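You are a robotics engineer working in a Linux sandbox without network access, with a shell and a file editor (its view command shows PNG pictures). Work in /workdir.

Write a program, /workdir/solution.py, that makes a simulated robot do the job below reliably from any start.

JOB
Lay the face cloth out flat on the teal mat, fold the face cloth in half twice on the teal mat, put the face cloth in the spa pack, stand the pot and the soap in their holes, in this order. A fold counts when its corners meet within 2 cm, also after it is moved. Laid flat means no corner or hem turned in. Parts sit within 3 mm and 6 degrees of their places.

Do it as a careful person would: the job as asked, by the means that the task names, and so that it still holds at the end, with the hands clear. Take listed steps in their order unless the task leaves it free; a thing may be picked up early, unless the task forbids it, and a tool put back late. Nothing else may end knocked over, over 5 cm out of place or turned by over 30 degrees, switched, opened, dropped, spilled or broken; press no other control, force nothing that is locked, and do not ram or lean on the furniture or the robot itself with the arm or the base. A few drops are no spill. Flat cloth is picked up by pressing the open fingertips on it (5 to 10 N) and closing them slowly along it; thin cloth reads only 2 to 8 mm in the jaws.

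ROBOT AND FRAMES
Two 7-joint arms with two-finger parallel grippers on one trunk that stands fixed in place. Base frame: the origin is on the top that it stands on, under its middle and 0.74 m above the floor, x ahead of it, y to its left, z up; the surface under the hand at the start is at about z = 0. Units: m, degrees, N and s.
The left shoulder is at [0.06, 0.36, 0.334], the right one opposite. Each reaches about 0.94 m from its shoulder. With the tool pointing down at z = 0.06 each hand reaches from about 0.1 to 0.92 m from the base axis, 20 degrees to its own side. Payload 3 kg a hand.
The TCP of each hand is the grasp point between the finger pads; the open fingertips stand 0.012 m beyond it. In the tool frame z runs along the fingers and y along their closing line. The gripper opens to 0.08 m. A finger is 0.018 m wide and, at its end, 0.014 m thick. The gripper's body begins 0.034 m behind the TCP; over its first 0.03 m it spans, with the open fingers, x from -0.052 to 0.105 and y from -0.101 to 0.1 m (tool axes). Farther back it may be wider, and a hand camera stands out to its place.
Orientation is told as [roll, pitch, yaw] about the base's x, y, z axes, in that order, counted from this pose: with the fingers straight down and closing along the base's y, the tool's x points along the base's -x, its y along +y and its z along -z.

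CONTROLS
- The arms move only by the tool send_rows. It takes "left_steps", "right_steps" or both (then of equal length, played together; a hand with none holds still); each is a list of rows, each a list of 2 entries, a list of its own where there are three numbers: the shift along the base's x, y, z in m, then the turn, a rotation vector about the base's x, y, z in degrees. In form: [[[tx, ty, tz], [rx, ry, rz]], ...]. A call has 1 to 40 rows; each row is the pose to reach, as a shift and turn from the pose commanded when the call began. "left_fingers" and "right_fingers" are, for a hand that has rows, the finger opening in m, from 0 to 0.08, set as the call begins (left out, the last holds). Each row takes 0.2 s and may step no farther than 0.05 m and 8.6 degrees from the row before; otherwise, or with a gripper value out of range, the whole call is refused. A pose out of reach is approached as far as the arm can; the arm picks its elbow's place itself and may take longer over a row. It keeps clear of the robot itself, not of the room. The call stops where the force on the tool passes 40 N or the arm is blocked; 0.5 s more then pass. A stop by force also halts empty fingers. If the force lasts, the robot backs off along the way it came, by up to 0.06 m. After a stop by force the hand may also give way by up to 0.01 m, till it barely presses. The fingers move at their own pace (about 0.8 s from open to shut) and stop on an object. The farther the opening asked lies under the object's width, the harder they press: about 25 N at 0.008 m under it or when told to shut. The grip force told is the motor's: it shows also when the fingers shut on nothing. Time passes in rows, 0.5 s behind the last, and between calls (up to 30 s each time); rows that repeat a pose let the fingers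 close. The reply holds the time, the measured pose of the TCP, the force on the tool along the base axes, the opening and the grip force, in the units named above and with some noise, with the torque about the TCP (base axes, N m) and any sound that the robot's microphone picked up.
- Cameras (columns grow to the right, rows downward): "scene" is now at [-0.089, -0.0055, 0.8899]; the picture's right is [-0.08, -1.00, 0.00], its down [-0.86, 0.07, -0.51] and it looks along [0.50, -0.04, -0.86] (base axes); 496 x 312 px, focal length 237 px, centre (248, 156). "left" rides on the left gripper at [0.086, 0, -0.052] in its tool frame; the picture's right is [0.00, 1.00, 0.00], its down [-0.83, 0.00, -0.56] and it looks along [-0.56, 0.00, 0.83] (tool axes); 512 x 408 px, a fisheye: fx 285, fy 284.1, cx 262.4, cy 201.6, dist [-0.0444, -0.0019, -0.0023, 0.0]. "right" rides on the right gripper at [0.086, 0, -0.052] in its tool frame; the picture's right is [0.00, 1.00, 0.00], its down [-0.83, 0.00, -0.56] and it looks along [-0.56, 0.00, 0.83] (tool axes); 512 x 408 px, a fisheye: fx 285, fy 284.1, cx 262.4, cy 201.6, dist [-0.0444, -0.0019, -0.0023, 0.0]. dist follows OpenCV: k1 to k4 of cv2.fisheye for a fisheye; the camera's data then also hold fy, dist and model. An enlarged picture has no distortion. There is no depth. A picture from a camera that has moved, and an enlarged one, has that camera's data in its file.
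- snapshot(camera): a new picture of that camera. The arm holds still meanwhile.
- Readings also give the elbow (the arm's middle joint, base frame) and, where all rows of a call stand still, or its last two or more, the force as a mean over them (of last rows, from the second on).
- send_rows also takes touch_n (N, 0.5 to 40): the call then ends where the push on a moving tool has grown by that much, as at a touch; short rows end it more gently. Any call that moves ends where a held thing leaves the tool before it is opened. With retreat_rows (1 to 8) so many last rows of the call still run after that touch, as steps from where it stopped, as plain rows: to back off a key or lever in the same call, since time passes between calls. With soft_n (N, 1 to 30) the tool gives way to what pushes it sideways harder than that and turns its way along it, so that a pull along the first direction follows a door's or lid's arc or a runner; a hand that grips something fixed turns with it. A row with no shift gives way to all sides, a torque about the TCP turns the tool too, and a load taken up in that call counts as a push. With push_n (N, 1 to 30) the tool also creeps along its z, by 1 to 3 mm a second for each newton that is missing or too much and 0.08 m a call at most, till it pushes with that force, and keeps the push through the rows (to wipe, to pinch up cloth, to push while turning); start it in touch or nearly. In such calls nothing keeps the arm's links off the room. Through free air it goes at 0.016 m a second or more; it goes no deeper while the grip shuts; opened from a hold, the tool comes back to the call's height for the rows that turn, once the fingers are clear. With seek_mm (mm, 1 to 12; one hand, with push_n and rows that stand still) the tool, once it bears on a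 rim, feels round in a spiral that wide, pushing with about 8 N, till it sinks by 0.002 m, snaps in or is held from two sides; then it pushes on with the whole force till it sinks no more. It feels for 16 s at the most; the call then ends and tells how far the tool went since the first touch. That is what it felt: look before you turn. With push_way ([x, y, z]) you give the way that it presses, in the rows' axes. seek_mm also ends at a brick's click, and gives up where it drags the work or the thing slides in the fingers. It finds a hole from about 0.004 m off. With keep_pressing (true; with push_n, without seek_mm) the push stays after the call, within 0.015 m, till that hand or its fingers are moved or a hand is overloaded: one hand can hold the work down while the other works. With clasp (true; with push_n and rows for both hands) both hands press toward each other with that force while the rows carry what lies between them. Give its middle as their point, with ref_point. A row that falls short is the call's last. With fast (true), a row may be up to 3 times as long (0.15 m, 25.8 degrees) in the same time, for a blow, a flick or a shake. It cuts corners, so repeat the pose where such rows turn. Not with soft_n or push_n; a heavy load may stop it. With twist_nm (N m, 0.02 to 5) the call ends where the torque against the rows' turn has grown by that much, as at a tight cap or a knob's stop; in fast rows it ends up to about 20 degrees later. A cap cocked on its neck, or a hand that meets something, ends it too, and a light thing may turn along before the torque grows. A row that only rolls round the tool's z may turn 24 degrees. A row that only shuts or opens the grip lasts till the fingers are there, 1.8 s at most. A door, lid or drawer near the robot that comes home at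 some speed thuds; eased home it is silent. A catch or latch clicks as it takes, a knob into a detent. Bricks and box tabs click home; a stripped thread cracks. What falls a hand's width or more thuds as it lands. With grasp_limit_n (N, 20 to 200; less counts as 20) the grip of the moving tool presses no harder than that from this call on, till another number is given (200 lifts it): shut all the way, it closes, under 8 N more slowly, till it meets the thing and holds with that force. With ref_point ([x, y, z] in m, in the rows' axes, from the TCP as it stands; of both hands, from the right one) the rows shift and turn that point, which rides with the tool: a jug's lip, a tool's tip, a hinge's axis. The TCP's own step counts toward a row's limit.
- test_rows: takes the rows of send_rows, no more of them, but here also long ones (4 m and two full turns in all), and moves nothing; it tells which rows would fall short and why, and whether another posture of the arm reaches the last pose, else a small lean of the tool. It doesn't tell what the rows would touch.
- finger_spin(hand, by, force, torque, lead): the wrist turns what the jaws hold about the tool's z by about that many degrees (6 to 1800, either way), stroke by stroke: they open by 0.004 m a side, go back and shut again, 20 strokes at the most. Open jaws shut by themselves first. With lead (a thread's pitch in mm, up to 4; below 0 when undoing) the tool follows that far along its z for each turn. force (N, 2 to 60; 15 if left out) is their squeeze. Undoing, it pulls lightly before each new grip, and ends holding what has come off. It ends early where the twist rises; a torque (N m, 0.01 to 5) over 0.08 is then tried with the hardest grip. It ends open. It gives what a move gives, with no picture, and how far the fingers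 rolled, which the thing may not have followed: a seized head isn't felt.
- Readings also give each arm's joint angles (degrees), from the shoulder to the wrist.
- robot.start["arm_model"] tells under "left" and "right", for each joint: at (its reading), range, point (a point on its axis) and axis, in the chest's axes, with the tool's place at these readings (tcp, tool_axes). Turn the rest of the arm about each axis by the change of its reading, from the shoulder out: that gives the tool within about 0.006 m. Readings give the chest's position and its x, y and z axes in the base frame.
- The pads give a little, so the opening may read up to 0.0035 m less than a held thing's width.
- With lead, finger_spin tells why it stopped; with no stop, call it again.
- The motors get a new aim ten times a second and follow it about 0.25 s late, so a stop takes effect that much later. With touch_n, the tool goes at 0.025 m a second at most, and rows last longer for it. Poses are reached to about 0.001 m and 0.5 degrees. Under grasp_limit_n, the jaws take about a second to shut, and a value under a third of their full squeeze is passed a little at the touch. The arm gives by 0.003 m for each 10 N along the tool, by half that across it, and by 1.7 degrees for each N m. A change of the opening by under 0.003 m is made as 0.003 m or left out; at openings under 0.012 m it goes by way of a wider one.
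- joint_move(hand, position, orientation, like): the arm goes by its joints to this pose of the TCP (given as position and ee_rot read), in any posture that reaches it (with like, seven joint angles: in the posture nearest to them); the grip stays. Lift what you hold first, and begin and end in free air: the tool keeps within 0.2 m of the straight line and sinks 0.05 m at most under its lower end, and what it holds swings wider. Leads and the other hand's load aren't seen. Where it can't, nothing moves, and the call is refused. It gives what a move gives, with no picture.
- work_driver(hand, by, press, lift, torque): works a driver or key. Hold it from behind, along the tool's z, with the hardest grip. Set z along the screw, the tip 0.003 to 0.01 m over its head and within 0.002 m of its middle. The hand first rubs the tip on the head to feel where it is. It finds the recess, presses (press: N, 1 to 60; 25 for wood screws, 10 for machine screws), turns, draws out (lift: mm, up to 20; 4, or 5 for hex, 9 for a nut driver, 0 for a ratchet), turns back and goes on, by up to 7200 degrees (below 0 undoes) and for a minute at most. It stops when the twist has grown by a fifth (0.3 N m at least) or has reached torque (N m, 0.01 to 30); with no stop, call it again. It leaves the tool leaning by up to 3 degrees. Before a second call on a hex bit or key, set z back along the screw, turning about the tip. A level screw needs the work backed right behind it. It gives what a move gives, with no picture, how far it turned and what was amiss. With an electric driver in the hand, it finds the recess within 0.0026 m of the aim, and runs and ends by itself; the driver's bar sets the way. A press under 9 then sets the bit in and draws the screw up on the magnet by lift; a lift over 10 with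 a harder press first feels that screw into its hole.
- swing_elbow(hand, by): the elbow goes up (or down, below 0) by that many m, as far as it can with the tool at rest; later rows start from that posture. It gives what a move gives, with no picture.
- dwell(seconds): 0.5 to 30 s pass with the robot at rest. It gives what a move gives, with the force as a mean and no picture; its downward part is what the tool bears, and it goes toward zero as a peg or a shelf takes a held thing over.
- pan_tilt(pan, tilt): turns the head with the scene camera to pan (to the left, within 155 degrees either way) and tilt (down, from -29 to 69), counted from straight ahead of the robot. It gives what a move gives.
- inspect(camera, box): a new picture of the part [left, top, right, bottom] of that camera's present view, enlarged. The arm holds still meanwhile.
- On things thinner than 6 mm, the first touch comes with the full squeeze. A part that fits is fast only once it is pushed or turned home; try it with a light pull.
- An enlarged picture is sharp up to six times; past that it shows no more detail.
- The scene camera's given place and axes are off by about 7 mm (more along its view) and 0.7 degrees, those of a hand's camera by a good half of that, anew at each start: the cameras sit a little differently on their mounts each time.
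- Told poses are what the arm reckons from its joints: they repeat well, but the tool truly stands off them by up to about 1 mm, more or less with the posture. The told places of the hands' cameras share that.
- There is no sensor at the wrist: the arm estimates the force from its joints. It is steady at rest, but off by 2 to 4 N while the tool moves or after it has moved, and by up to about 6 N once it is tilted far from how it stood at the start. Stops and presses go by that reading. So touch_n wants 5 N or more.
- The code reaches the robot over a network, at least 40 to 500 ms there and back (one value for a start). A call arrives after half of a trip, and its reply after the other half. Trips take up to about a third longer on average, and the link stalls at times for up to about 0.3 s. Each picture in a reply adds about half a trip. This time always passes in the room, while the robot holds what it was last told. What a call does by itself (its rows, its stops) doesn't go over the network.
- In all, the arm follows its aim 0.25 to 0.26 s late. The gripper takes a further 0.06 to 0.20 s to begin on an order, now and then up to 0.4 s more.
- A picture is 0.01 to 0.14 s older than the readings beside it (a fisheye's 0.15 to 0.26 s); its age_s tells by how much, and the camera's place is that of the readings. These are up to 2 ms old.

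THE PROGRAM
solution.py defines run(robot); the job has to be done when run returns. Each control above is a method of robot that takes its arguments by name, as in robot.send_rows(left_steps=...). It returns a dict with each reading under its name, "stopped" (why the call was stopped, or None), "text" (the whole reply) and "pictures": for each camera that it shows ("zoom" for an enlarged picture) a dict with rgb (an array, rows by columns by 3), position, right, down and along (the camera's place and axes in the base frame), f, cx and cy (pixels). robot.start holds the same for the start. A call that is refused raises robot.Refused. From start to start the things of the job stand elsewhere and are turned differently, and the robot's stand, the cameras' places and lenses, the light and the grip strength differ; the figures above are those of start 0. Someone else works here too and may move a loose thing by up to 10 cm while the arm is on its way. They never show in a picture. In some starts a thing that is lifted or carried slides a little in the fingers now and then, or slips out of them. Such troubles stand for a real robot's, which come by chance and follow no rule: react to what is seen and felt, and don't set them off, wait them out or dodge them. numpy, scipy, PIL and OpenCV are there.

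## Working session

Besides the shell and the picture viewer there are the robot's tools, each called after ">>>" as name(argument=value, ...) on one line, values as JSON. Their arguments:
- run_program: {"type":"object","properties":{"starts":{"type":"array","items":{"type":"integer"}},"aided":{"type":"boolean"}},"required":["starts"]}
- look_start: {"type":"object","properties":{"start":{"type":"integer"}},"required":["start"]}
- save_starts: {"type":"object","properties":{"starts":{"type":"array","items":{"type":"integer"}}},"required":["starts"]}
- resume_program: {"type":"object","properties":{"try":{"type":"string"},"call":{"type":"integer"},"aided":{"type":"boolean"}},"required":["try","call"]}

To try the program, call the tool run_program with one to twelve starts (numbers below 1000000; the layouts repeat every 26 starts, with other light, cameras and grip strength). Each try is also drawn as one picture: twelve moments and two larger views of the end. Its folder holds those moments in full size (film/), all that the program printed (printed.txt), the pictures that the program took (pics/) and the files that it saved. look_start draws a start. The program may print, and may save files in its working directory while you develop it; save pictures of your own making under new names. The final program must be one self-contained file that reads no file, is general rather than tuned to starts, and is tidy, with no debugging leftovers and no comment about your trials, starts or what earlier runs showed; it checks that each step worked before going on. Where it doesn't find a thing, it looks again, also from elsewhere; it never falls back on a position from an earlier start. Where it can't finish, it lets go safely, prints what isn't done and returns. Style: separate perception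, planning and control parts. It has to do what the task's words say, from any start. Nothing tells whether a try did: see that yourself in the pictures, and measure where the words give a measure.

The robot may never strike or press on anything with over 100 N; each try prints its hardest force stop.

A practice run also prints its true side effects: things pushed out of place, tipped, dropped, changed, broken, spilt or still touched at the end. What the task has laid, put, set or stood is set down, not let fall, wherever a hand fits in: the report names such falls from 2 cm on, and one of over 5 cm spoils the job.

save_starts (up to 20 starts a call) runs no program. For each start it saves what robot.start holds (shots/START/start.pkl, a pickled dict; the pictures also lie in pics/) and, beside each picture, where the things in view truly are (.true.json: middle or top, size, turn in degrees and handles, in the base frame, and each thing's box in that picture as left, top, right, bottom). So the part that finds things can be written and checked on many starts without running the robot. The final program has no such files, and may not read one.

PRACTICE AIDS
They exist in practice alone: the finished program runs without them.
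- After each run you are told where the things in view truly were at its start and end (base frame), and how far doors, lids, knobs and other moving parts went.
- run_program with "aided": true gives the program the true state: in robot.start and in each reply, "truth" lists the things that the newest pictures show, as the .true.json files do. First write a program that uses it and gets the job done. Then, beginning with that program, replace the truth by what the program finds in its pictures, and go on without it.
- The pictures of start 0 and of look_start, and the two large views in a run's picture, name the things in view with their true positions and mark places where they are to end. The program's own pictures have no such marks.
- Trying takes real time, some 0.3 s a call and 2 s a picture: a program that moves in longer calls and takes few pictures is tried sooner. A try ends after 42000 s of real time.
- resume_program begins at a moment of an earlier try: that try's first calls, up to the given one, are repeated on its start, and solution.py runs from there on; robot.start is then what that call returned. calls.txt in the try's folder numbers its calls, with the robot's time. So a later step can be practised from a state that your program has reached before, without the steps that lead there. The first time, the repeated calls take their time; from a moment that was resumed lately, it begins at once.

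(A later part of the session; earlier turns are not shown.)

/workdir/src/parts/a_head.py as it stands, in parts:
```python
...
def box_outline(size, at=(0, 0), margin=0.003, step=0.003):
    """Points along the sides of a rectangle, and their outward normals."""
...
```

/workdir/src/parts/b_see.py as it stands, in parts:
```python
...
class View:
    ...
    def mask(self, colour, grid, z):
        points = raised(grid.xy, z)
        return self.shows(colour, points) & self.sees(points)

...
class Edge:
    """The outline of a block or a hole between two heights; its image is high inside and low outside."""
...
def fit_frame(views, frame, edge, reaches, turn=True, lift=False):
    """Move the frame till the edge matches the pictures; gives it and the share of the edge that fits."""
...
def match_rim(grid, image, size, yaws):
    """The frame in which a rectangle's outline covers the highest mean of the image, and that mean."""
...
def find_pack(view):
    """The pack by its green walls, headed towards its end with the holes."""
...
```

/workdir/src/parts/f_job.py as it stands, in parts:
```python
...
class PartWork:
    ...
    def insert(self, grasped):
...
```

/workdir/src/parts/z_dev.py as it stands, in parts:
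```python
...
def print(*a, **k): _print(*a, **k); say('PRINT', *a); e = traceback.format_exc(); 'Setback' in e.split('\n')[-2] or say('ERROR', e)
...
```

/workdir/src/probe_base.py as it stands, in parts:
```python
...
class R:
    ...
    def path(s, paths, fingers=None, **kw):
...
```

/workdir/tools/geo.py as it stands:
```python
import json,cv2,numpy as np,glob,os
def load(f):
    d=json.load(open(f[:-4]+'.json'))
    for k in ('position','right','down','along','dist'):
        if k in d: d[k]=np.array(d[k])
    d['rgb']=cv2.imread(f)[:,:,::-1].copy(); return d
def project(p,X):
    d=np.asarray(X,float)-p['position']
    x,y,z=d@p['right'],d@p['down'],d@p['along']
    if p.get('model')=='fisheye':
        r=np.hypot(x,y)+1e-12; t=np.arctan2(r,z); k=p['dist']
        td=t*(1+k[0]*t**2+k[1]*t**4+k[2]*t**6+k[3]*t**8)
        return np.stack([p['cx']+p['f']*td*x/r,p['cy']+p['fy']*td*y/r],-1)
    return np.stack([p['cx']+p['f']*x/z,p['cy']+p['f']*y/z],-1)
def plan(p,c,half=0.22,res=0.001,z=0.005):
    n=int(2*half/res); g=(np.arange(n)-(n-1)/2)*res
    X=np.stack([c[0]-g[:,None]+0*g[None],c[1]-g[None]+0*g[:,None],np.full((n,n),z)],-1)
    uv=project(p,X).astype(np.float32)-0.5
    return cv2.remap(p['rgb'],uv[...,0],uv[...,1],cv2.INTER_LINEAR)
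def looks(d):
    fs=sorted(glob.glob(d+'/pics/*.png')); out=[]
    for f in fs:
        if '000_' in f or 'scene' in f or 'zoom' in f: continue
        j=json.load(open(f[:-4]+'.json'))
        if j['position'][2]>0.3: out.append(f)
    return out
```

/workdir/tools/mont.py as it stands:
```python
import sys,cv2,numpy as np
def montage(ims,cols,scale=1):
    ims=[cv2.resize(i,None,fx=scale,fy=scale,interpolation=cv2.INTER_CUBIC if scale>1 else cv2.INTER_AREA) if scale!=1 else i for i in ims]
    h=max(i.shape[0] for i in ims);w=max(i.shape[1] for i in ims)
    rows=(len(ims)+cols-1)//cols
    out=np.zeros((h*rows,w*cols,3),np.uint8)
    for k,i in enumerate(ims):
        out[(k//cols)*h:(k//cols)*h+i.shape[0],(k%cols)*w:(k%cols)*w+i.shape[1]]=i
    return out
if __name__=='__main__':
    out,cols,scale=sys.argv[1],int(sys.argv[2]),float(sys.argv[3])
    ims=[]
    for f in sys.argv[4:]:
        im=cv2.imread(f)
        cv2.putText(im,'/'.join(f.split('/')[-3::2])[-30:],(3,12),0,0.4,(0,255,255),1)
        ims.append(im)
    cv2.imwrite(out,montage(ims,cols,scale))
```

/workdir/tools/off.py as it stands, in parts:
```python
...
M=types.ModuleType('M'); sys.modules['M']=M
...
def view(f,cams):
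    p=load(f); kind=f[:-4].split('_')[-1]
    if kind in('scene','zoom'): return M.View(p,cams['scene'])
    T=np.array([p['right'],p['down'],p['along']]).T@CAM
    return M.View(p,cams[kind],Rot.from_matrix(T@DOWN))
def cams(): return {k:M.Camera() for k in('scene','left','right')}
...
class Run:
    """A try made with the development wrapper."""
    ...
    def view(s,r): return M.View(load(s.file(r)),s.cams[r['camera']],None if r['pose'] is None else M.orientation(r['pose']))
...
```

```bash
cd /workdir && for d in runs/037_start194; do echo "== $d"; grep -E "VAR|STR final|LAY |GAP|CLASS|ACCEPTED|RES seated|SETBACK|ERROR|DEVERR|RES flat|END" $d/log.txt | cut -c1-190; done; echo; cat runs/037_start188/log.txt | cut -c1-200; echo; sed -n '/^ 117 /,/^ 127 /p' runs/037_start182/log.txt | cut -c1-260; cat tools/off.py
```

```text
== runs/037_start194
  74  124.4 RES flat TRUE open 1.00 top 9 sides [300, 298, 296, 301] mid [497, -7]
  74  124.4 CLASS 3012 side 1 best 1
  74  124.4 VAR fold1 (0.0035, 52, 0.05)
  86  146.1 STR final                  3012 top 16 side 1 bottom [67, -2] moving [0, 3] still [-7, 3]
  96  172.8 LAY mat     top 35 at [71, 76] x [-7, 0, 4, 7] u [-2, 0, 0, -14] z [3, 8, 13, 20] S 18
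 112  184.2 GAP 15.8
 112  184.2 VAR stow 25
 118  195.3 LAY mat     top 35 at [68, 77] x [-7, 0, 4, 7] u [-2, 0, 0, -14] z [3, 8, 13, 20] S 18
 133  231.6 LAY pack    top 39 at [81, 70] x [-13, 0, -12, -11] u [3, 0, 2, -10] z [7, 11, 18, 26] S 15
 149  245.1 GAP 15.5
 149  245.1 RES ACCEPTED TRUE [582, 338] 94.0 tilt 0 foot 0.0
 149  245.1 SETBACK forced redo
 228  383.7 RES flat TRUE open 1.00 top 9 sides [300, 301, 295, 296] mid [493, -14]
 228  383.7 CLASS 1230 side 1 best 1
 228  383.7 VAR fold1 (0.0035, 35, 0.07)
 240  404.8 STR final                  1230 top 25 side 1 bottom [49, 5] moving [-24, 7] still [-11, 8]
 250  430.6 LAY mat     top 41 at [67, 74] x [-12, 0, 7, -11] u [-7, 0, 3, -16] z [3, 3, 10, 21] S 26
 266  441.9 GAP 28.4
 273  454.1 LAY mat     top 42 at [67, 75] x [-12, 0, 7, -4] u [-7, 0, 3, -15] z [3, 3, 10, 20] S 21
 289  468.1 GAP 21.3
 296  482.0 LAY mat     top 42 at [67, 74] x [-12, 0, 7, -3] u [-7, 0, 3, -16] z [3, 3, 10, 19] S 21
 312  493.6 GAP 21.1
 312  493.6 SETBACK the corners do not meet after the second fold
 388  631.2 SETBACK the fingers lost their hold
 446  737.4 SETBACK the fingers lost their hold
 507  843.5 ERROR Traceback (most recent call last):
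 520  879.0 END real 6285 s

   0    0.0 >> survey
  13   11.4 mat [500.2, -9.6] -0.1 z0.0 {'name': 'teal mat', 'top': [0.5, -0.01, 0.0], 'size': [0.39, 0.39], 'yaw': 90.0}
  43   57.4 SETBACK the pack is nowhere to be seen
  43   57.4 PRINT Not done: lay out, fold and stow the cloth (the pack is nowhere to be seen) Not done: stand the pot in its hole Not done: stand the soap in its hole
  43   57.4 >> restore_tray
  44   60.4 END real 185 s

 117  208.2 stack 4 size [160, 160] area 0.257 at [497.3, -163.0] 180.6 z0.0  TRUE open 0.29 top 31 x [-9, 2, 3, 5] y [17, -4, -9, -3] z [26, 3, 10, 24] SPREAD 29
 117  208.2 LAY mat     top 31 at [68, 78] x [1, 0, -2, 12] u [-5, 0, -6, -26] z [3, 10, 24, 26] S 29
 118  211.5    TXT send_rows left hand out of reach, approached as far as the arm can: row 11 (row 11: the arm is stretched; short by 0.01 m and 7.0 degrees)
 122  213.9    TXT send_rows left hand out of reach, approached as far as the arm can: row 1 (row 1: the arm is stretched; short by 0.027 m and 2.0 degrees)
 122  213.9 SETBACK a pose is out of reach
 122  213.9 >> unwind
 123  214.9    TXT send_rows left hand out of reach, approached as far as the arm can: row 2 (row 2: the arm is stretched; short by 0.012 m and 0.0 degrees)
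 125  224.3    TXT send_rows left hand out of reach, approached as far as the arm can: row 22 (row 22: the arm is stretched; short by 0.006 m and 1.0 degrees)
 125  224.3 SETBACK a pose is out of reach
 129  229.3 cloth area 0.264 corners [([583, -241], 88), ([570, -94], 102), ([416, -94], 111), ([430, -242], 103)]  TRUE open 0.29 top 31 x [-9, 2, 3, 5] y [17, -4, -9, -3] z [26, 3, 10, 24] SPREAD 29
 129  229.3 >> lay_again
 129  229.3 >> draw_out
 135  241.6 gather l [559, -218, 25] w3.5 g36
 135  241.6 pinch l [559, -218, 25] w3.5 g36
 135  241.6 >> drape
 136  246.0 carried l w3.4 g37
 142  254.2 cloth area 0.239 corners [([439, -134], 114), ([656, -107], 95), ([644, -31], 111), ([354, -104], 55)]  TRUE open 0.28 top 43 c0-c3 [-11, -1, 1] c1-c2 [-14, 28, 4]
 142  254.2 >> lay_again
 150  271.4 gather l [642, -87, 18] w7.7 g4 r [404, -89, 26] w9.8 g32
 150  271.4 pinch l [642, -87, 18] w7.7 g4 r [404, -89, 26] w9.8 g32
 151  277.1 carried l w4.3 g33 r w7.8 g26
 152  278.4 stretched 248
 153  279.2 carried l w4.3 g33 r w7.7 g26
 159  287.5 cloth area 0.451 corners [([660, -252], 122), ([649, 29], 90), ([492, -5], 94), ([535, -290], 68)]  TRUE open 0.48 top 36 c0-c3 [-58, -94, 1] c1-c2 [27, 11, 9]
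 159  287.5 >> lay_again
 164  296.2 gather l [517, -18, 18] w5.1 g22 r [561, -268, 16] w4.2 g37
 164  296.2 pinch l [517, -18, 18] w5.1 g22 r [561, -268, 16] w4.2 g37
 165  299.4 carried l w2.4 g37 r w4.0 g38
 166  300.9 stretched 272
 167  301.7 carried l w2.4 g38 r w4.2 g36
 173  310.4 cloth area 0.967 corners [([629, -280], 89), ([665, 20], 90), ([366, 41], 85), ([338, -245], 90)]  TRUE open 1.00 top 9 sides [293, 294, 302, 300] mid [498, -118]
 173  310.4 >> lay_again
 180  325.4 gather l [644, 7, 16] w5.0 g9 r [611, -261, 16] w4.6 g5
 180  325.4 pinch l [644, 7, 16] w5.0 g9 r [611, -261, 16] w4.6 g5
 181  329.1 carried l w4.6 g8 r w2.4 g37
 182  329.9 carried l w4.6 g8 r w2.4 g37
 188  338.2 cloth area 0.971 corners [([655, -247], 94), ([653, 48], 83), ([355, 44], 83), ([354, -258], 81)] flat TRUE open 1.00 top 7 sides [301, 301, 296, 295] mid [503, -104]
 188  338.2 RES flat TRUE open 1.00 top 7 sides [301, 301, 296, 295] mid [503, -104]
 188  338.2 CLASS 2103 side -1 best -1
 188  338.2 VAR fold1 (0.0035, 35, 0.07)
 188  338.2 >> fold_once
 192  347.2 gather l [502, 28, 16] w4.2 g37 r [502, -234, 16] w4.2 g37
 192  347.2 pinch l [502, 28, 16] w4.2 g37 r [502, -234, 16] w4.2 g37
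 193  350.6 carried l w4.0 g37 r w4.2 g37
 196  356.9 >> fold_twice
 200  360.1 cloth area 0.493 corners [([583, -248], 92), ([576, 48], 93), ([429, 47], 87), ([429, -261], 77)]  TRUE open 0.53 top 17 c0-c3 [-5, -7, 8] c1-c2 [-2, -8, 10]
 200  360.1 RES fold1 size [309, 157] area 0.492 at [499.6, -105.5] 181.0 z0.0 w [146, 147] TRUE open 0.53 top 17 c0-c3 [-5, -7, 8] c1-c2 [-2, -8, 10]
 200  360.1 STR final                  2103 top 17 side -1 bottom [68, 3] moving [-2, 8] still [-5, 7]
 205  373.4 gather l [490, 16, 18] w7.4 g33
 205  373.4 pinch l [490, 16, 18] w7.4 g33
 210  385.7 stack 4 size [157, 155] area 0.253 at [495.6, -164.8] 180.8 z0.0  TRUE open 0.29 top 31 x [1, -3, -4, 6] y [-5, -7, 8, 2] z [8, 14, 20, 3] SPREAD 15
 210  385.7 LAY mat     top 31 at [71, 75] x [-5, 0, 4, 5] u [-7, 0, 2, -13] z [3, 8, 14, 20] S 15
 211  388.8    TXT send_rows left hand out of reach, approached as far as the arm can: row 10 (row 10: the arm is stretched; short by 0.012 m and 9.0 degrees)
 215  391.3    TXT send_rows left hand out of reach, approached as far as the arm can: row 1 (row 1: the arm is stretched; short by 0.029 m and 3.0 degrees)
 215  391.3 SETBACK a pose is out of reach
 215  391.3 >> unwind
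 218  402.7    TXT send_rows left hand out of reach, approached as far as the arm can: row 22 (row 22: the arm is stretched; short by 0.01 m and 1.0 degrees)
 218  402.7 SETBACK a pose is out of reach
 219  405.5    TXT send_rows right hand out of reach, approached as far as the arm can: row 4 (row 4: the arm would meet the other arm; short by 0.018 m and 5.0 degrees)
 219  405.5 SETBACK a pose is out of reach
 219  405.5 >> unwind
 221  409.9 >> unwind
 227  419.4 cloth area 0.253 corners [([579, -231], 103), ([569, -96], 99), ([417, -90], 91), ([419, -242], 88)]  TRUE open 0.29 top 31 x [1, -3, -4, 6] y [-5, -7, 8, 2] z [8, 14, 20, 3] SPREAD 15
 227  419.4 >> lay_again
 227  419.4 >> draw_out
 235  437.2 gather l [545, -121, 26] w0.0 g29
 241  446.6 gather l [537, -129, 25] w7.8 g22
 241  446.6 pinch l [537, -129, 25] w7.8 g22
 241  446.6 >> drape
 242  450.8 carried l w7.5 g21
 248  459.8 cloth area 0.189 corners [([447, -164], 102), ([492, -58], 92), ([445, -16], 137), ([318, -68], 106)]  TRUE open 0.22 top 57 c0-c3 [3, -6, 0] c1-c2 [29, 39, 3]
 248  459.8 >> lay_again
 248  459.8 >> draw_out
 254  471.5 gather l [461, -65, 25] w4.5 g27
 254  471.5 pinch l [461, -65, 25] w4.5 g27
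 254  471.5 >> drape
 255  475.9 carried l w4.2 g26
 261  484.1 cloth area 0.356 corners [([443, -196], 76), ([498, -173], 91), ([573, -53], 92), ([461, 29], 98), ([344, -165], 112)]  TRUE open 0.39 top 44 c0-c3 [-36, -82, -10] c1-c2 [-17, 16, 23]
 261  484.1 >> lay_again
 268  499.9 gather l [541, -54, 18] w7.0 g4 r [354, -137, 18] w7.5 g22
 268  499.9 pinch l [541, -54, 18] w7.0 g4 r [354, -137, 18] w7.5 g22
 269  506.2 carried l w2.4 g33 r w3.5 g6
 270  509.3 stretched 300
 271  510.1 carried l w2.4 g33 r w3.5 g7
 277  518.4 cloth area 0.500 corners [([641, -306], 124), ([720, -271], 21), ([726, -263], 18), ([657, -35], 92), ([416, -22], 85)]  TRUE open 0.55 top 30 c0-c3 [72, -144, -1] c1-c2 [185, 1, 7]
 277  518.4 >> lay_again
 278  518.4    TXT test_rows left hand would fall short: row 7, 8 (row 7: the arm would meet the other arm; short by 0.054 m and 0.0 degrees; another posture of the arm reaches the last pose)
 278  518.4    TXT test_rows right hand would fall short: row 8 (row 8: the arm would meet the other arm; short by 0.091 m and 29.0 degrees; another posture of the arm reaches the last pose)
 283  527.4 gather l [632, -52, 19] w3.4 g37 r [638, -279, 18] w7.0 g37
 283  527.4 pinch l [632, -52, 19] w3.4 g37 r [638, -279, 18] w7.0 g37
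 284  531.1 carried l w3.2 g37 r w6.4 g37
 285  532.9 stretched 257
 286  533.7 carried l w3.2 g38 r w6.4 g37
 292  541.8 cloth area 0.715 corners [([684, -238], 81), ([635, 47], 84), ([399, 0], 87), ([500, -278], 94)]  TRUE open 0.75 top 38 sides [178, 296, 181, 291] mid [538, -120]
 292  541.8 >> lay_again
 299  555.8 gather l [424, -11, 16] w3.7 g38 r [516, -253, 16] w8.2 g4
 299  555.8 pinch l [424, -11, 16] w3.7 g38 r [516, -253, 16] w8.2 g4
 300  559.2 carried l w3.7 g37 r w3.5 g29
 301  560.7 stretched 274
 302  561.5 carried l w3.7 g37 r w3.5 g28
 308  570.1 cloth area 0.970 corners [([641, -263], 82), ([647, 36], 86), ([349, 46], 86), ([343, -249], 92)] flat TRUE open 1.00 top 7 sides [298, 298, 298, 295] mid [494, -108]
 308  570.1 RES flat TRUE open 1.00 top 7 sides [298, 298, 298, 295] mid [494, -108]
 308  570.1 CLASS 1230 side 1 best 1
 308  570.1 VAR fold1 (0.0035, 52, 0.05)
 308  570.1 >> fold_once
 312  578.7 gather l [495, 22, 16] w4.3 g36 r [490, -238, 16] w4.2 g36
 312  578.7 pinch l [495, 22, 16] w4.3 g36 r [490, -238, 16] w4.2 g36
 313  581.9 carried l w4.2 g37 r w4.2 g37
 316  588.2 >> fold_twice
 320  592.1 cloth area 0.503 corners [([581, -249], 89), ([576, 47], 88), ([423, 46], 87), ([432, -262], 90)]  TRUE open 0.53 top 17 c0-c3 [1, -9, -6] c1-c2 [5, -6, -5]
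 320  592.1 RES fold1 size [309, 162] area 0.497 at [496.7, -105.0] 180.8 z0.0 w [148, 149] TRUE open 0.53 top 17 c0-c3 [1, -9, -6] c1-c2 [5, -6, -5]
 320  592.1 STR final                  1230 top 17 side 1 bottom [66, 4] moving [-1, 9] still [-5, 6]
 325  604.9 gather l [491, -229, 19] w7.8 g23
 325  604.9 pinch l [491, -229, 19] w7.8 g23
 330  616.9 stack 4 size [161, 159] area 0.255 at [490.0, -48.2] 177.2 z0.0  TRUE open 0.28 top 37 x [-8, 8, 2, -1] y [-6, -6, 1, 12] z [17, 3, 8, 8] SPREAD 19
 330  616.9 LAY mat     top 37 at [71, 69] x [-6, 0, 4, 10] u [-6, 0, 11, -7] z [3, 8, 8, 17] S 19
 346  629.3 GAP 20.4
 346  629.3 >> smooth
 353  642.0 stack 4 size [161, 158] area 0.254 at [489.6, -48.6] 177.2 z0.0  TRUE open 0.28 top 37 x [-9, 8, 2, -1] y [-6, -6, 0, 11] z [17, 3, 8, 8] SPREAD 19
 353  642.0 LAY mat     top 37 at [71, 69] x [-6, 0, 4, 11] u [-6, 0, 11, -7] z [3, 8, 8, 17] S 19
 369  653.8 GAP 20.6
 369  653.8 >> smooth
 376  667.0 stack 4 size [160, 158] area 0.254 at [489.7, -48.4] 177.1 z0.0  TRUE open 0.28 top 37 x [-9, 8, 2, -1] y [-6, -6, 0, 11] z [17, 3, 8, 8] SPREAD 19
 376  667.0 LAY mat     top 37 at [71, 69] x [-6, 0, 4, 11] u [-6, 0, 11, -7] z [3, 8, 8, 17] S 19
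 392  679.5 GAP 20.2
 392  679.5 SETBACK the corners do not meet after the second fold
 396  684.2 cloth area 0.254 corners [([569, -109], 101), ([575, 27], 87), ([420, 34], 106), ([408, -105], 117)]  TRUE open 0.28 top 37 x [-9, 8, 2, -1] y [-6, -6, 0, 11] z [17, 3, 8, 8] SPREAD 19
 396  684.2 >> lay_again
 396  684.2 >> draw_out
 402  695.3 gather l [549, 3, 25] w5.4 g37
 402  695.3 pinch l [549, 3, 25] w5.4 g37
 402  695.3 >> drape
 403  700.0 carried l w5.4 g36
 409  709.0 cloth area 0.372 corners [([627, -192], 93), ([628, -45], 87), ([326, -67], 98), ([323, -128], 108)]  TRUE open 0.39 top 34 c0-c3 [2, -13, 0] c1-c2 [20, -59, 0]
 409  709.0 >> lay_again
 410  709.0    TXT test_rows left hand would fall short: row 7 (row 7: the arm is stretched; short by 0.016 m and 0.0 degrees; another posture of the arm reaches the last pose)
 415  723.8 gather l [617, -167, 19] w0.0 g16 r [344, -110, 20] w7.4 g29
 421  733.0 gather l [607, -164, 21] w0.0 g26
 427  743.3 gather l [597, -162, 22] w5.1 g24
 427  743.3 pinch l [597, -162, 22] w5.1 g24 r [344, -110, 22] w7.4 g29
 428  748.8 carried l w3.8 g37 r w6.4 g25
 429  750.5 stretched 280
 430  751.3 carried l w3.8 g37 r w6.4 g25
 436  759.3 cloth area 0.558 corners [([587, -250], 106), ([662, -222], 110), ([640, 67], 48), ([413, -68], 91)]  TRUE open 0.58 top 38 c0-c3 [19, 28, -4] c1-c2 [213, 136, 0]
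 436  759.3 >> lay_again
 442  769.2 gather l [621, 42, 18] w4.5 g37 r [640, -208, 25] w5.0 g36
 442  769.2 pinch l [621, 42, 18] w4.5 g37 r [640, -208, 25] w5.0 g36
 443  773.7 carried l w4.2 g37 r w4.6 g37
 444  775.0 stretched 260
 445  775.8 carried l w4.2 g37 r w4.6 g36
 451  783.6 cloth area 0.788 corners [([658, -250], 104), ([651, 39], 103), ([404, 8], 88), ([436, -293], 76)]  TRUE open 0.82 top 26 sides [148, 294, 216, 299] mid [509, -121]
 451  783.6 >> lay_again
 456  792.4 gather l [427, -6, 16] w3.8 g37 r [458, -272, 16] w3.4 g37
 456  792.4 pinch l [427, -6, 16] w3.8 g37 r [458, -272, 16] w3.4 g37
 457  795.6 carried l w3.7 g37 r w3.0 g38
 458  796.4 carried l w3.7 g37 r w3.0 g37
 464  804.9 cloth area 0.967 corners [([651, -244], 77), ([635, 57], 79), ([339, 49], 86), ([348, -249], 82)] flat TRUE open 1.00 top 8 sides [301, 300, 296, 297] mid [492, -96]
 464  804.9 RES flat TRUE open 1.00 top 8 sides [301, 300, 296, 297] mid [492, -96]
 464  804.9 CLASS 1230 side 1 best 1
 464  804.9 VAR fold1 (0.0035, 35, 0.07)
 464  804.9 >> fold_once
 468  814.6 gather l [485, 35, 16] w4.3 g37 r [496, -228, 16] w4.2 g37
 468  814.6 pinch l [485, 35, 16] w4.3 g37 r [496, -228, 16] w4.2 g37
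 469  817.6 carried l w4.2 g37 r w4.2 g37
 472  823.6 >> fold_twice
 476  826.6 cloth area 0.504 corners [([583, -249], 88), ([577, 48], 84), ([424, 44], 93), ([431, -262], 86)]  TRUE open 0.53 top 17 c0-c3 [5, -6, -3] c1-c2 [5, -5, -5]
 476  826.6 RES fold1 size [308, 163] area 0.498 at [497.3, -104.7] 181.2 z0.0 w [147, 149] TRUE open 0.53 top 17 c0-c3 [5, -6, -3] c1-c2 [5, -5, -5]
 476  826.6 STR final                  1230 top 17 side 1 bottom [64, 3] moving [-5, 6] still [-5, 5]
 481  843.3 gather l [491, -228, 18] w6.4 g19
 481  843.3 pinch l [491, -228, 18] w6.4 g19
 489  857.9 stack 4 size [257, 164] area 0.334 at [490.1, -86.5] 170.4 z0.0 CURLED TRUE open 0.39 top 47 c0-c3 [-45, -209, -25] c1-c2 [6, -5, -5]
 489  857.9 LAY mat     top 47 at [86, 98] x [-7, 0, -6, 4] u [-4, 0, 2, -212] z [3, 8, 28, 3] S 214
 489  857.9 SETBACK the corners do not meet after the second fold
 493  862.5 cloth area 0.343 corners [([440, -209], 124), ([570, -120], 123), ([572, 31], 87), ([421, 21], 93), ([410, -116], 148), ([382, -186], 75)]  TRUE open 0.39 top 47 c0-c3 [-45, -209, -25] c1-c2 [6, -5, -5]
 493  862.5 >> lay_again
 494  862.5    TXT test_rows left hand would fall short: row 3, 8 (row 3: the arm would meet the other arm; short by 0.021 m and 0.0 degrees; another posture of the arm reaches the last pose)
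 501  877.2 gather l [547, 12, 20] w0.0 g6 r [429, -185, 18] w7.0 g4
 507  886.5 gather l [542, 3, 19] w8.5 g37
 507  886.5 pinch l [542, 3, 19] w8.5 g37 r [429, -185, 19] w3.5 g35
 508  890.6 carried l w7.8 g36 r w3.5 g36
 509  893.0 stretched 277
 510  893.8 carried l w7.8 g36 r w3.5 g35
 512  898.6 PRINT Not done: lay out, fold and stow the cloth (out of time) Not done: stand the pot in its hole Not done: stand the soap in its hole
 512  898.6 ERROR Traceback (most recent call last):
  File "solution.py", line 1707, in work_through
    step()
    ~~~~^^
  File "solution.py", line 1547, in carry_out
    outline, corners = self.flatten(trouble and self.lookout.cloth(self.site)[0])
                       ~~~~~~~~~~~~^^^^^^^^^^^^^^^^^^^^^^^^^^^^^^^^^^^^^^^^^^^^^^
  File "solution.py", line 1767, in g
    r = f(self, *a, **k)
  File "solution.py", line 1472, in flatten
    outline = self.lookout.cloth(self.site)[0]
              ~~~~~~~~~~~~~~~~~~^^^^^^^^^^^
  File "solution.py", line 1872, in cloth
    if self.arms.state['t'] > 820 and DEV['tag'] != 'fold_twice': raise Late('out of time')
                                                                  ^^^^^^^^^^^^^^^^^^^^^^^^^
<run_path>.Late: out of time

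 512  898.6 >> restore_tray
 516  907.2 tray [296.4, -402.2] 70.5 z0.0 False TRUE [294, -405] 69.0 tilt 0 foot 0.0
 524  932.4 tray [308.2, -374.2] 70.5 z0.0 False TRUE [305, -376] 71.0 tilt 0 foot 0.0
 525  935.9 END real 6496 s
"""Offline helpers: load the program's parts and saved pictures."""
import sys,glob,json,os,types,numpy as np,cv2
sys.path.insert(0,'/workdir/tools')
from geo import load
from mont import montage
from scipy.spatial.transform import Rotation as Rot
M=types.ModuleType('M'); sys.modules['M']=M
exec(compile(''.join(open(f).read() for f in sorted(glob.glob('/workdir/src/parts/[a-y]_*.py'))),'main','exec'),M.__dict__)
CAM=np.array([[0,1,0],[-0.829,0,-0.559],[-0.559,0,0.829]]); DOWN=np.diag([-1.,1,-1])
def view(f,cams):
    p=load(f); kind=f[:-4].split('_')[-1]
    if kind in('scene','zoom'): return M.View(p,cams['scene'])
    T=np.array([p['right'],p['down'],p['along']]).T@CAM
    return M.View(p,cams[kind],Rot.from_matrix(T@DOWN))
def cams(): return {k:M.Camera() for k in('scene','left','right')}
def truth(s,n,k='centre'):
    return next((t for t in json.load(open(f'/workdir/shots/{s%26}/pics/000_scene.true.json'))['things'] if t['name']==n and k in t),None)
def plan(v,c,half,res,z):
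    n=int(2*half/res); g=(np.arange(n)-(n-1)/2)*res
    X=np.stack([c[0]-g[:,None]+0*g[None],c[1]-g[None]+0*g[:,None],np.full((n,n),z)],-1)
    uv=v.project(X).astype(np.float32)-0.5
    im=cv2.remap(np.asarray(v.picture['rgb'],np.uint8),uv[...,0],uv[...,1],cv2.INTER_CUBIC)[:,:,::-1].copy()
    return im,(lambda p:(int(round((c[1]-p[1])/res+(n-1)/2)),int(round((c[0]-p[0])/res+(n-1)/2))))
import pickle
class Run:
    """A try made with the development wrapper."""
    def __init__(s,d):
        s.d=d if d.startswith('/') else '/workdir/runs/'+d; s.start=int(s.d.split('start')[-1]); R=pickle.load(open(s.d+'/rec.pkl','rb')); s.rec=R['rec']; s.notes=R.get('notes')
        s.cams={k:M.Camera(c,m) for k,(c,m) in R['cams'].items()}; s.log=open(s.d+'/log.txt').read().split('\n')
        fs=sorted((f for f in glob.glob(s.d+'/pics/*.png') if not os.path.basename(f).startswith('000_')),key=lambda f:int(os.path.basename(f).split('_')[0]))
        if 'VAR 0' in s.log[0]: fs=fs[-len(s.rec):]
        for r,f in zip(s.rec,fs):
            assert f[:-4].split('_')[-1]==('zoom' if r['control']=='inspect' else r['camera']),(f,r['n'],r['camera'])
            r['file']=f
    def file(s,r): return r['file']
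    def view(s,r): return M.View(load(s.file(r)),s.cams[r['camera']],None if r['pose'] is None else M.orientation(r['pose']))
    def at(s,n): return next(r for r in s.rec if r['n']==n)
    def lines(s,pat):
        import re; return [(int(l[:4]),l) for l in s.log if re.search(pat,l) and l[:4].strip().isdigit()]
def tru(r,name,key='centre'): return next((t for t in r['truth'] if t['name']==name and key in t),None)
def runs(*ns): return [Run(d) for n in ns for d in sorted(glob.glob('/workdir/runs/%03d_start*'%n),key=lambda d:int(d.split('start')[-1])) if os.path.exists(d+'/rec.pkl')]
```

View /workdir/runs/037_start188/film.png

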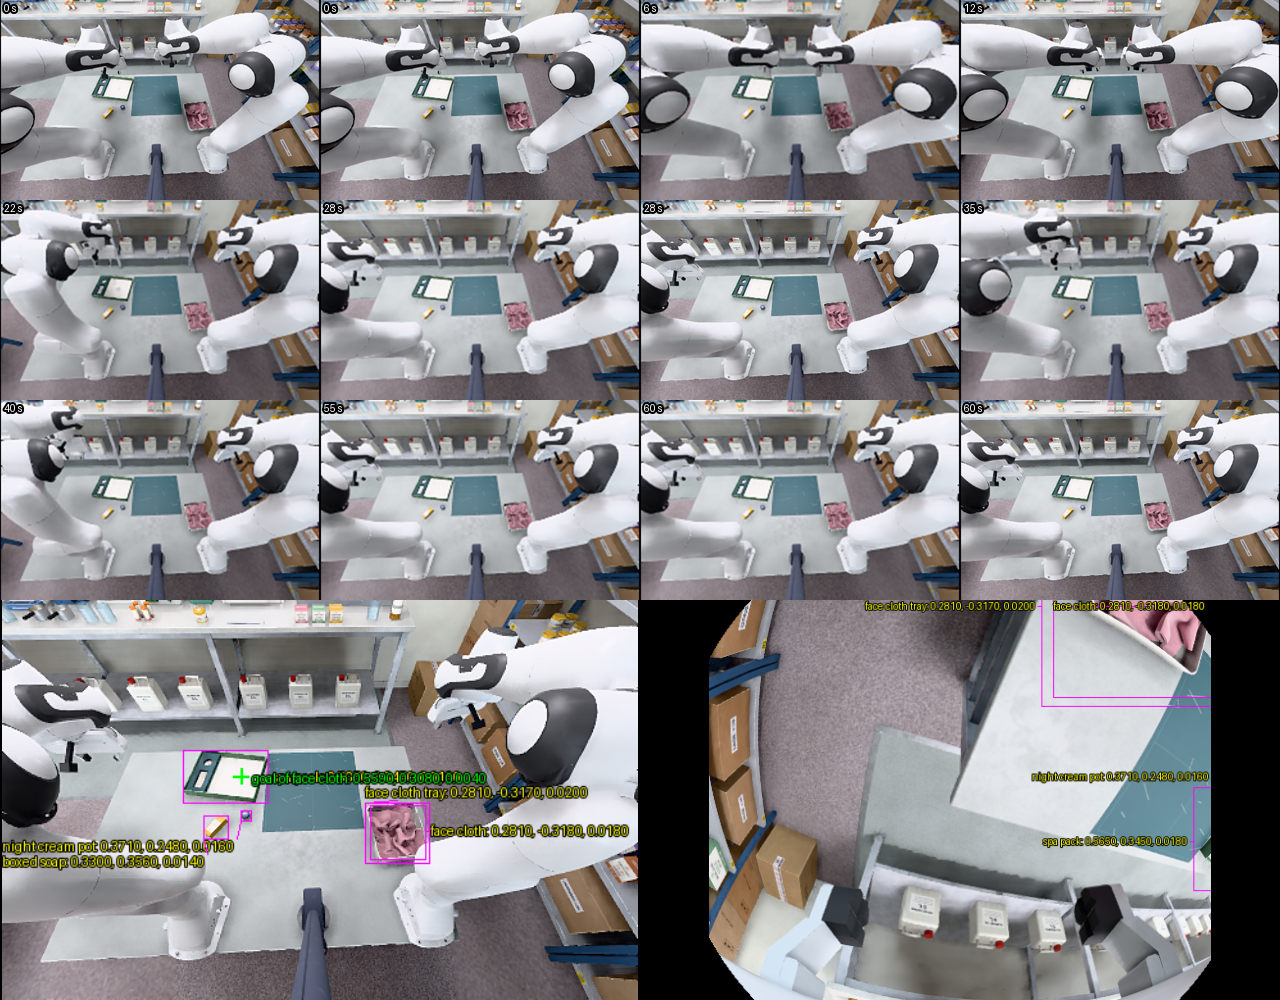

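```bash
cd /workdir && cat > /tmp/a.py <<'E'
import sys; sys.path.insert(0,'/workdir/tools')
from off import *
R=Run('037_start188')
print({k:(c.cast,c.mount) for k,c in R.cams.items()})
ims=[]
for r in R.rec[7:]:
    v=R.view(r)
    green=v.mask('green',M.TABLE,M.PACK_RIM-0.004).astype(np.float32)
    fr,sc=M.match_rim(M.TABLE,cv2.GaussianBlur(green,(0,0),1.5),np.array(M.PACK)-0.005,range(0,180,3))
    p=M.find_pack(v)
    sh=None
    if p:
        rim=M.Edge(M.box_outline(M.PACK,margin=0.01),0,M.PACK_RIM,lambda view:-view.blue)
        sh=M.fit_frame([v],p,rim,(0.012,0.005,0.003))
    print(r['n'],r['camera'],np.round(fr.centre,3),fr.yaw,round(sc,2),p,sh)
    if len(ims)<4: ims.append(cv2.imread(r['file']))
ims=[cv2.resize(i,(512,408)) for i in ims]
cv2.imwrite('view/m.png',np.vstack([np.hstack(ims[:2]),np.hstack(ims[2:4])]))
E
python3 /tmp/a.py
```

```text
{'scene': (array([-0.00286674,  0.01152086], dtype=float32), array([0., 0., 0., 0., 0., 0.])), 'left': (array([-0.00461388, -0.00060272], dtype=float32), array([-0.00446488, -0.00265562,  0.00491948,  0.00022153, -0.01087031,
        0.00062987])), 'right': (array([-0.0058012 ,  0.00632048], dtype=float32), array([ 0.00227145, -0.00164942, -0.00725256, -0.00243085, -0.00110438,
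       -0.00184068]))}
14 scene [0.55  0.356] 81.0 0.55 Frame(centre=array([0.55 , 0.356]), yaw=np.float64(81.0), z=0.0) (Frame(centre=array([0.55926275, 0.36190044]), yaw=np.float64(80.32736001090286), z=np.float64(0.0)), 0.17207792207792208)
18 left [0.564 0.348] 81.0 0.83 Frame(centre=array([0.564, 0.348]), yaw=np.float64(81.0), z=0.0) (Frame(centre=array([0.56402609, 0.34399541]), yaw=np.float64(80.18175610427193), z=np.float64(0.0)), 0.36688311688311687)
21 scene [0.55  0.356] 81.0 0.52 Frame(centre=array([0.55 , 0.356]), yaw=np.float64(81.0), z=0.0) (Frame(centre=array([0.55938711, 0.36158203]), yaw=np.float64(80.17144610920404), z=np.float64(0.0)), 0.10064935064935066)
24 left [0.566 0.348] 81.0 0.83 Frame(centre=array([0.566, 0.348]), yaw=np.float64(81.0), z=0.0) (Frame(centre=array([0.56443368, 0.34375758]), yaw=np.float64(80.23061461669496), z=np.float64(0.0)), 0.3538961038961039)
27 left [0.562 0.348] 81.0 0.29 None None
30 left [0.564 0.348] 81.0 0.59 Frame(centre=array([0.564, 0.348]), yaw=np.float64(81.0), z=0.0) (Frame(centre=array([0.5625204 , 0.34328802]), yaw=np.float64(79.85606499297093), z=np.float64(0.0)), 0.0)
33 left [0.566 0.348] 81.0 0.85 Frame(centre=array([0.566, 0.348]), yaw=np.float64(81.0), z=0.0) (Frame(centre=array([0.56614248, 0.34349923]), yaw=np.float64(80.26243236733326), z=np.float64(0.0)), 0.34415584415584416)
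36 left [0.564 0.342] 81.0 0.54 Frame(centre=array([0.564, 0.342]), yaw=np.float64(81.0), z=0.0) (Frame(centre=array([0.56560259, 0.34946757]), yaw=np.float64(80.37427896943946), z=np.float64(0.0)), 0.2532467532467532)
39 left [0.566 0.348] 81.0 0.85 Frame(centre=array([0.566, 0.348]), yaw=np.float64(81.0), z=0.0) (Frame(centre=array([0.56438953, 0.34394696]), yaw=np.float64(80.15927513957325), z=np.float64(0.0)), 0.36363636363636365)
43 right [0.6   0.068] 12.0 0.04 None None
```

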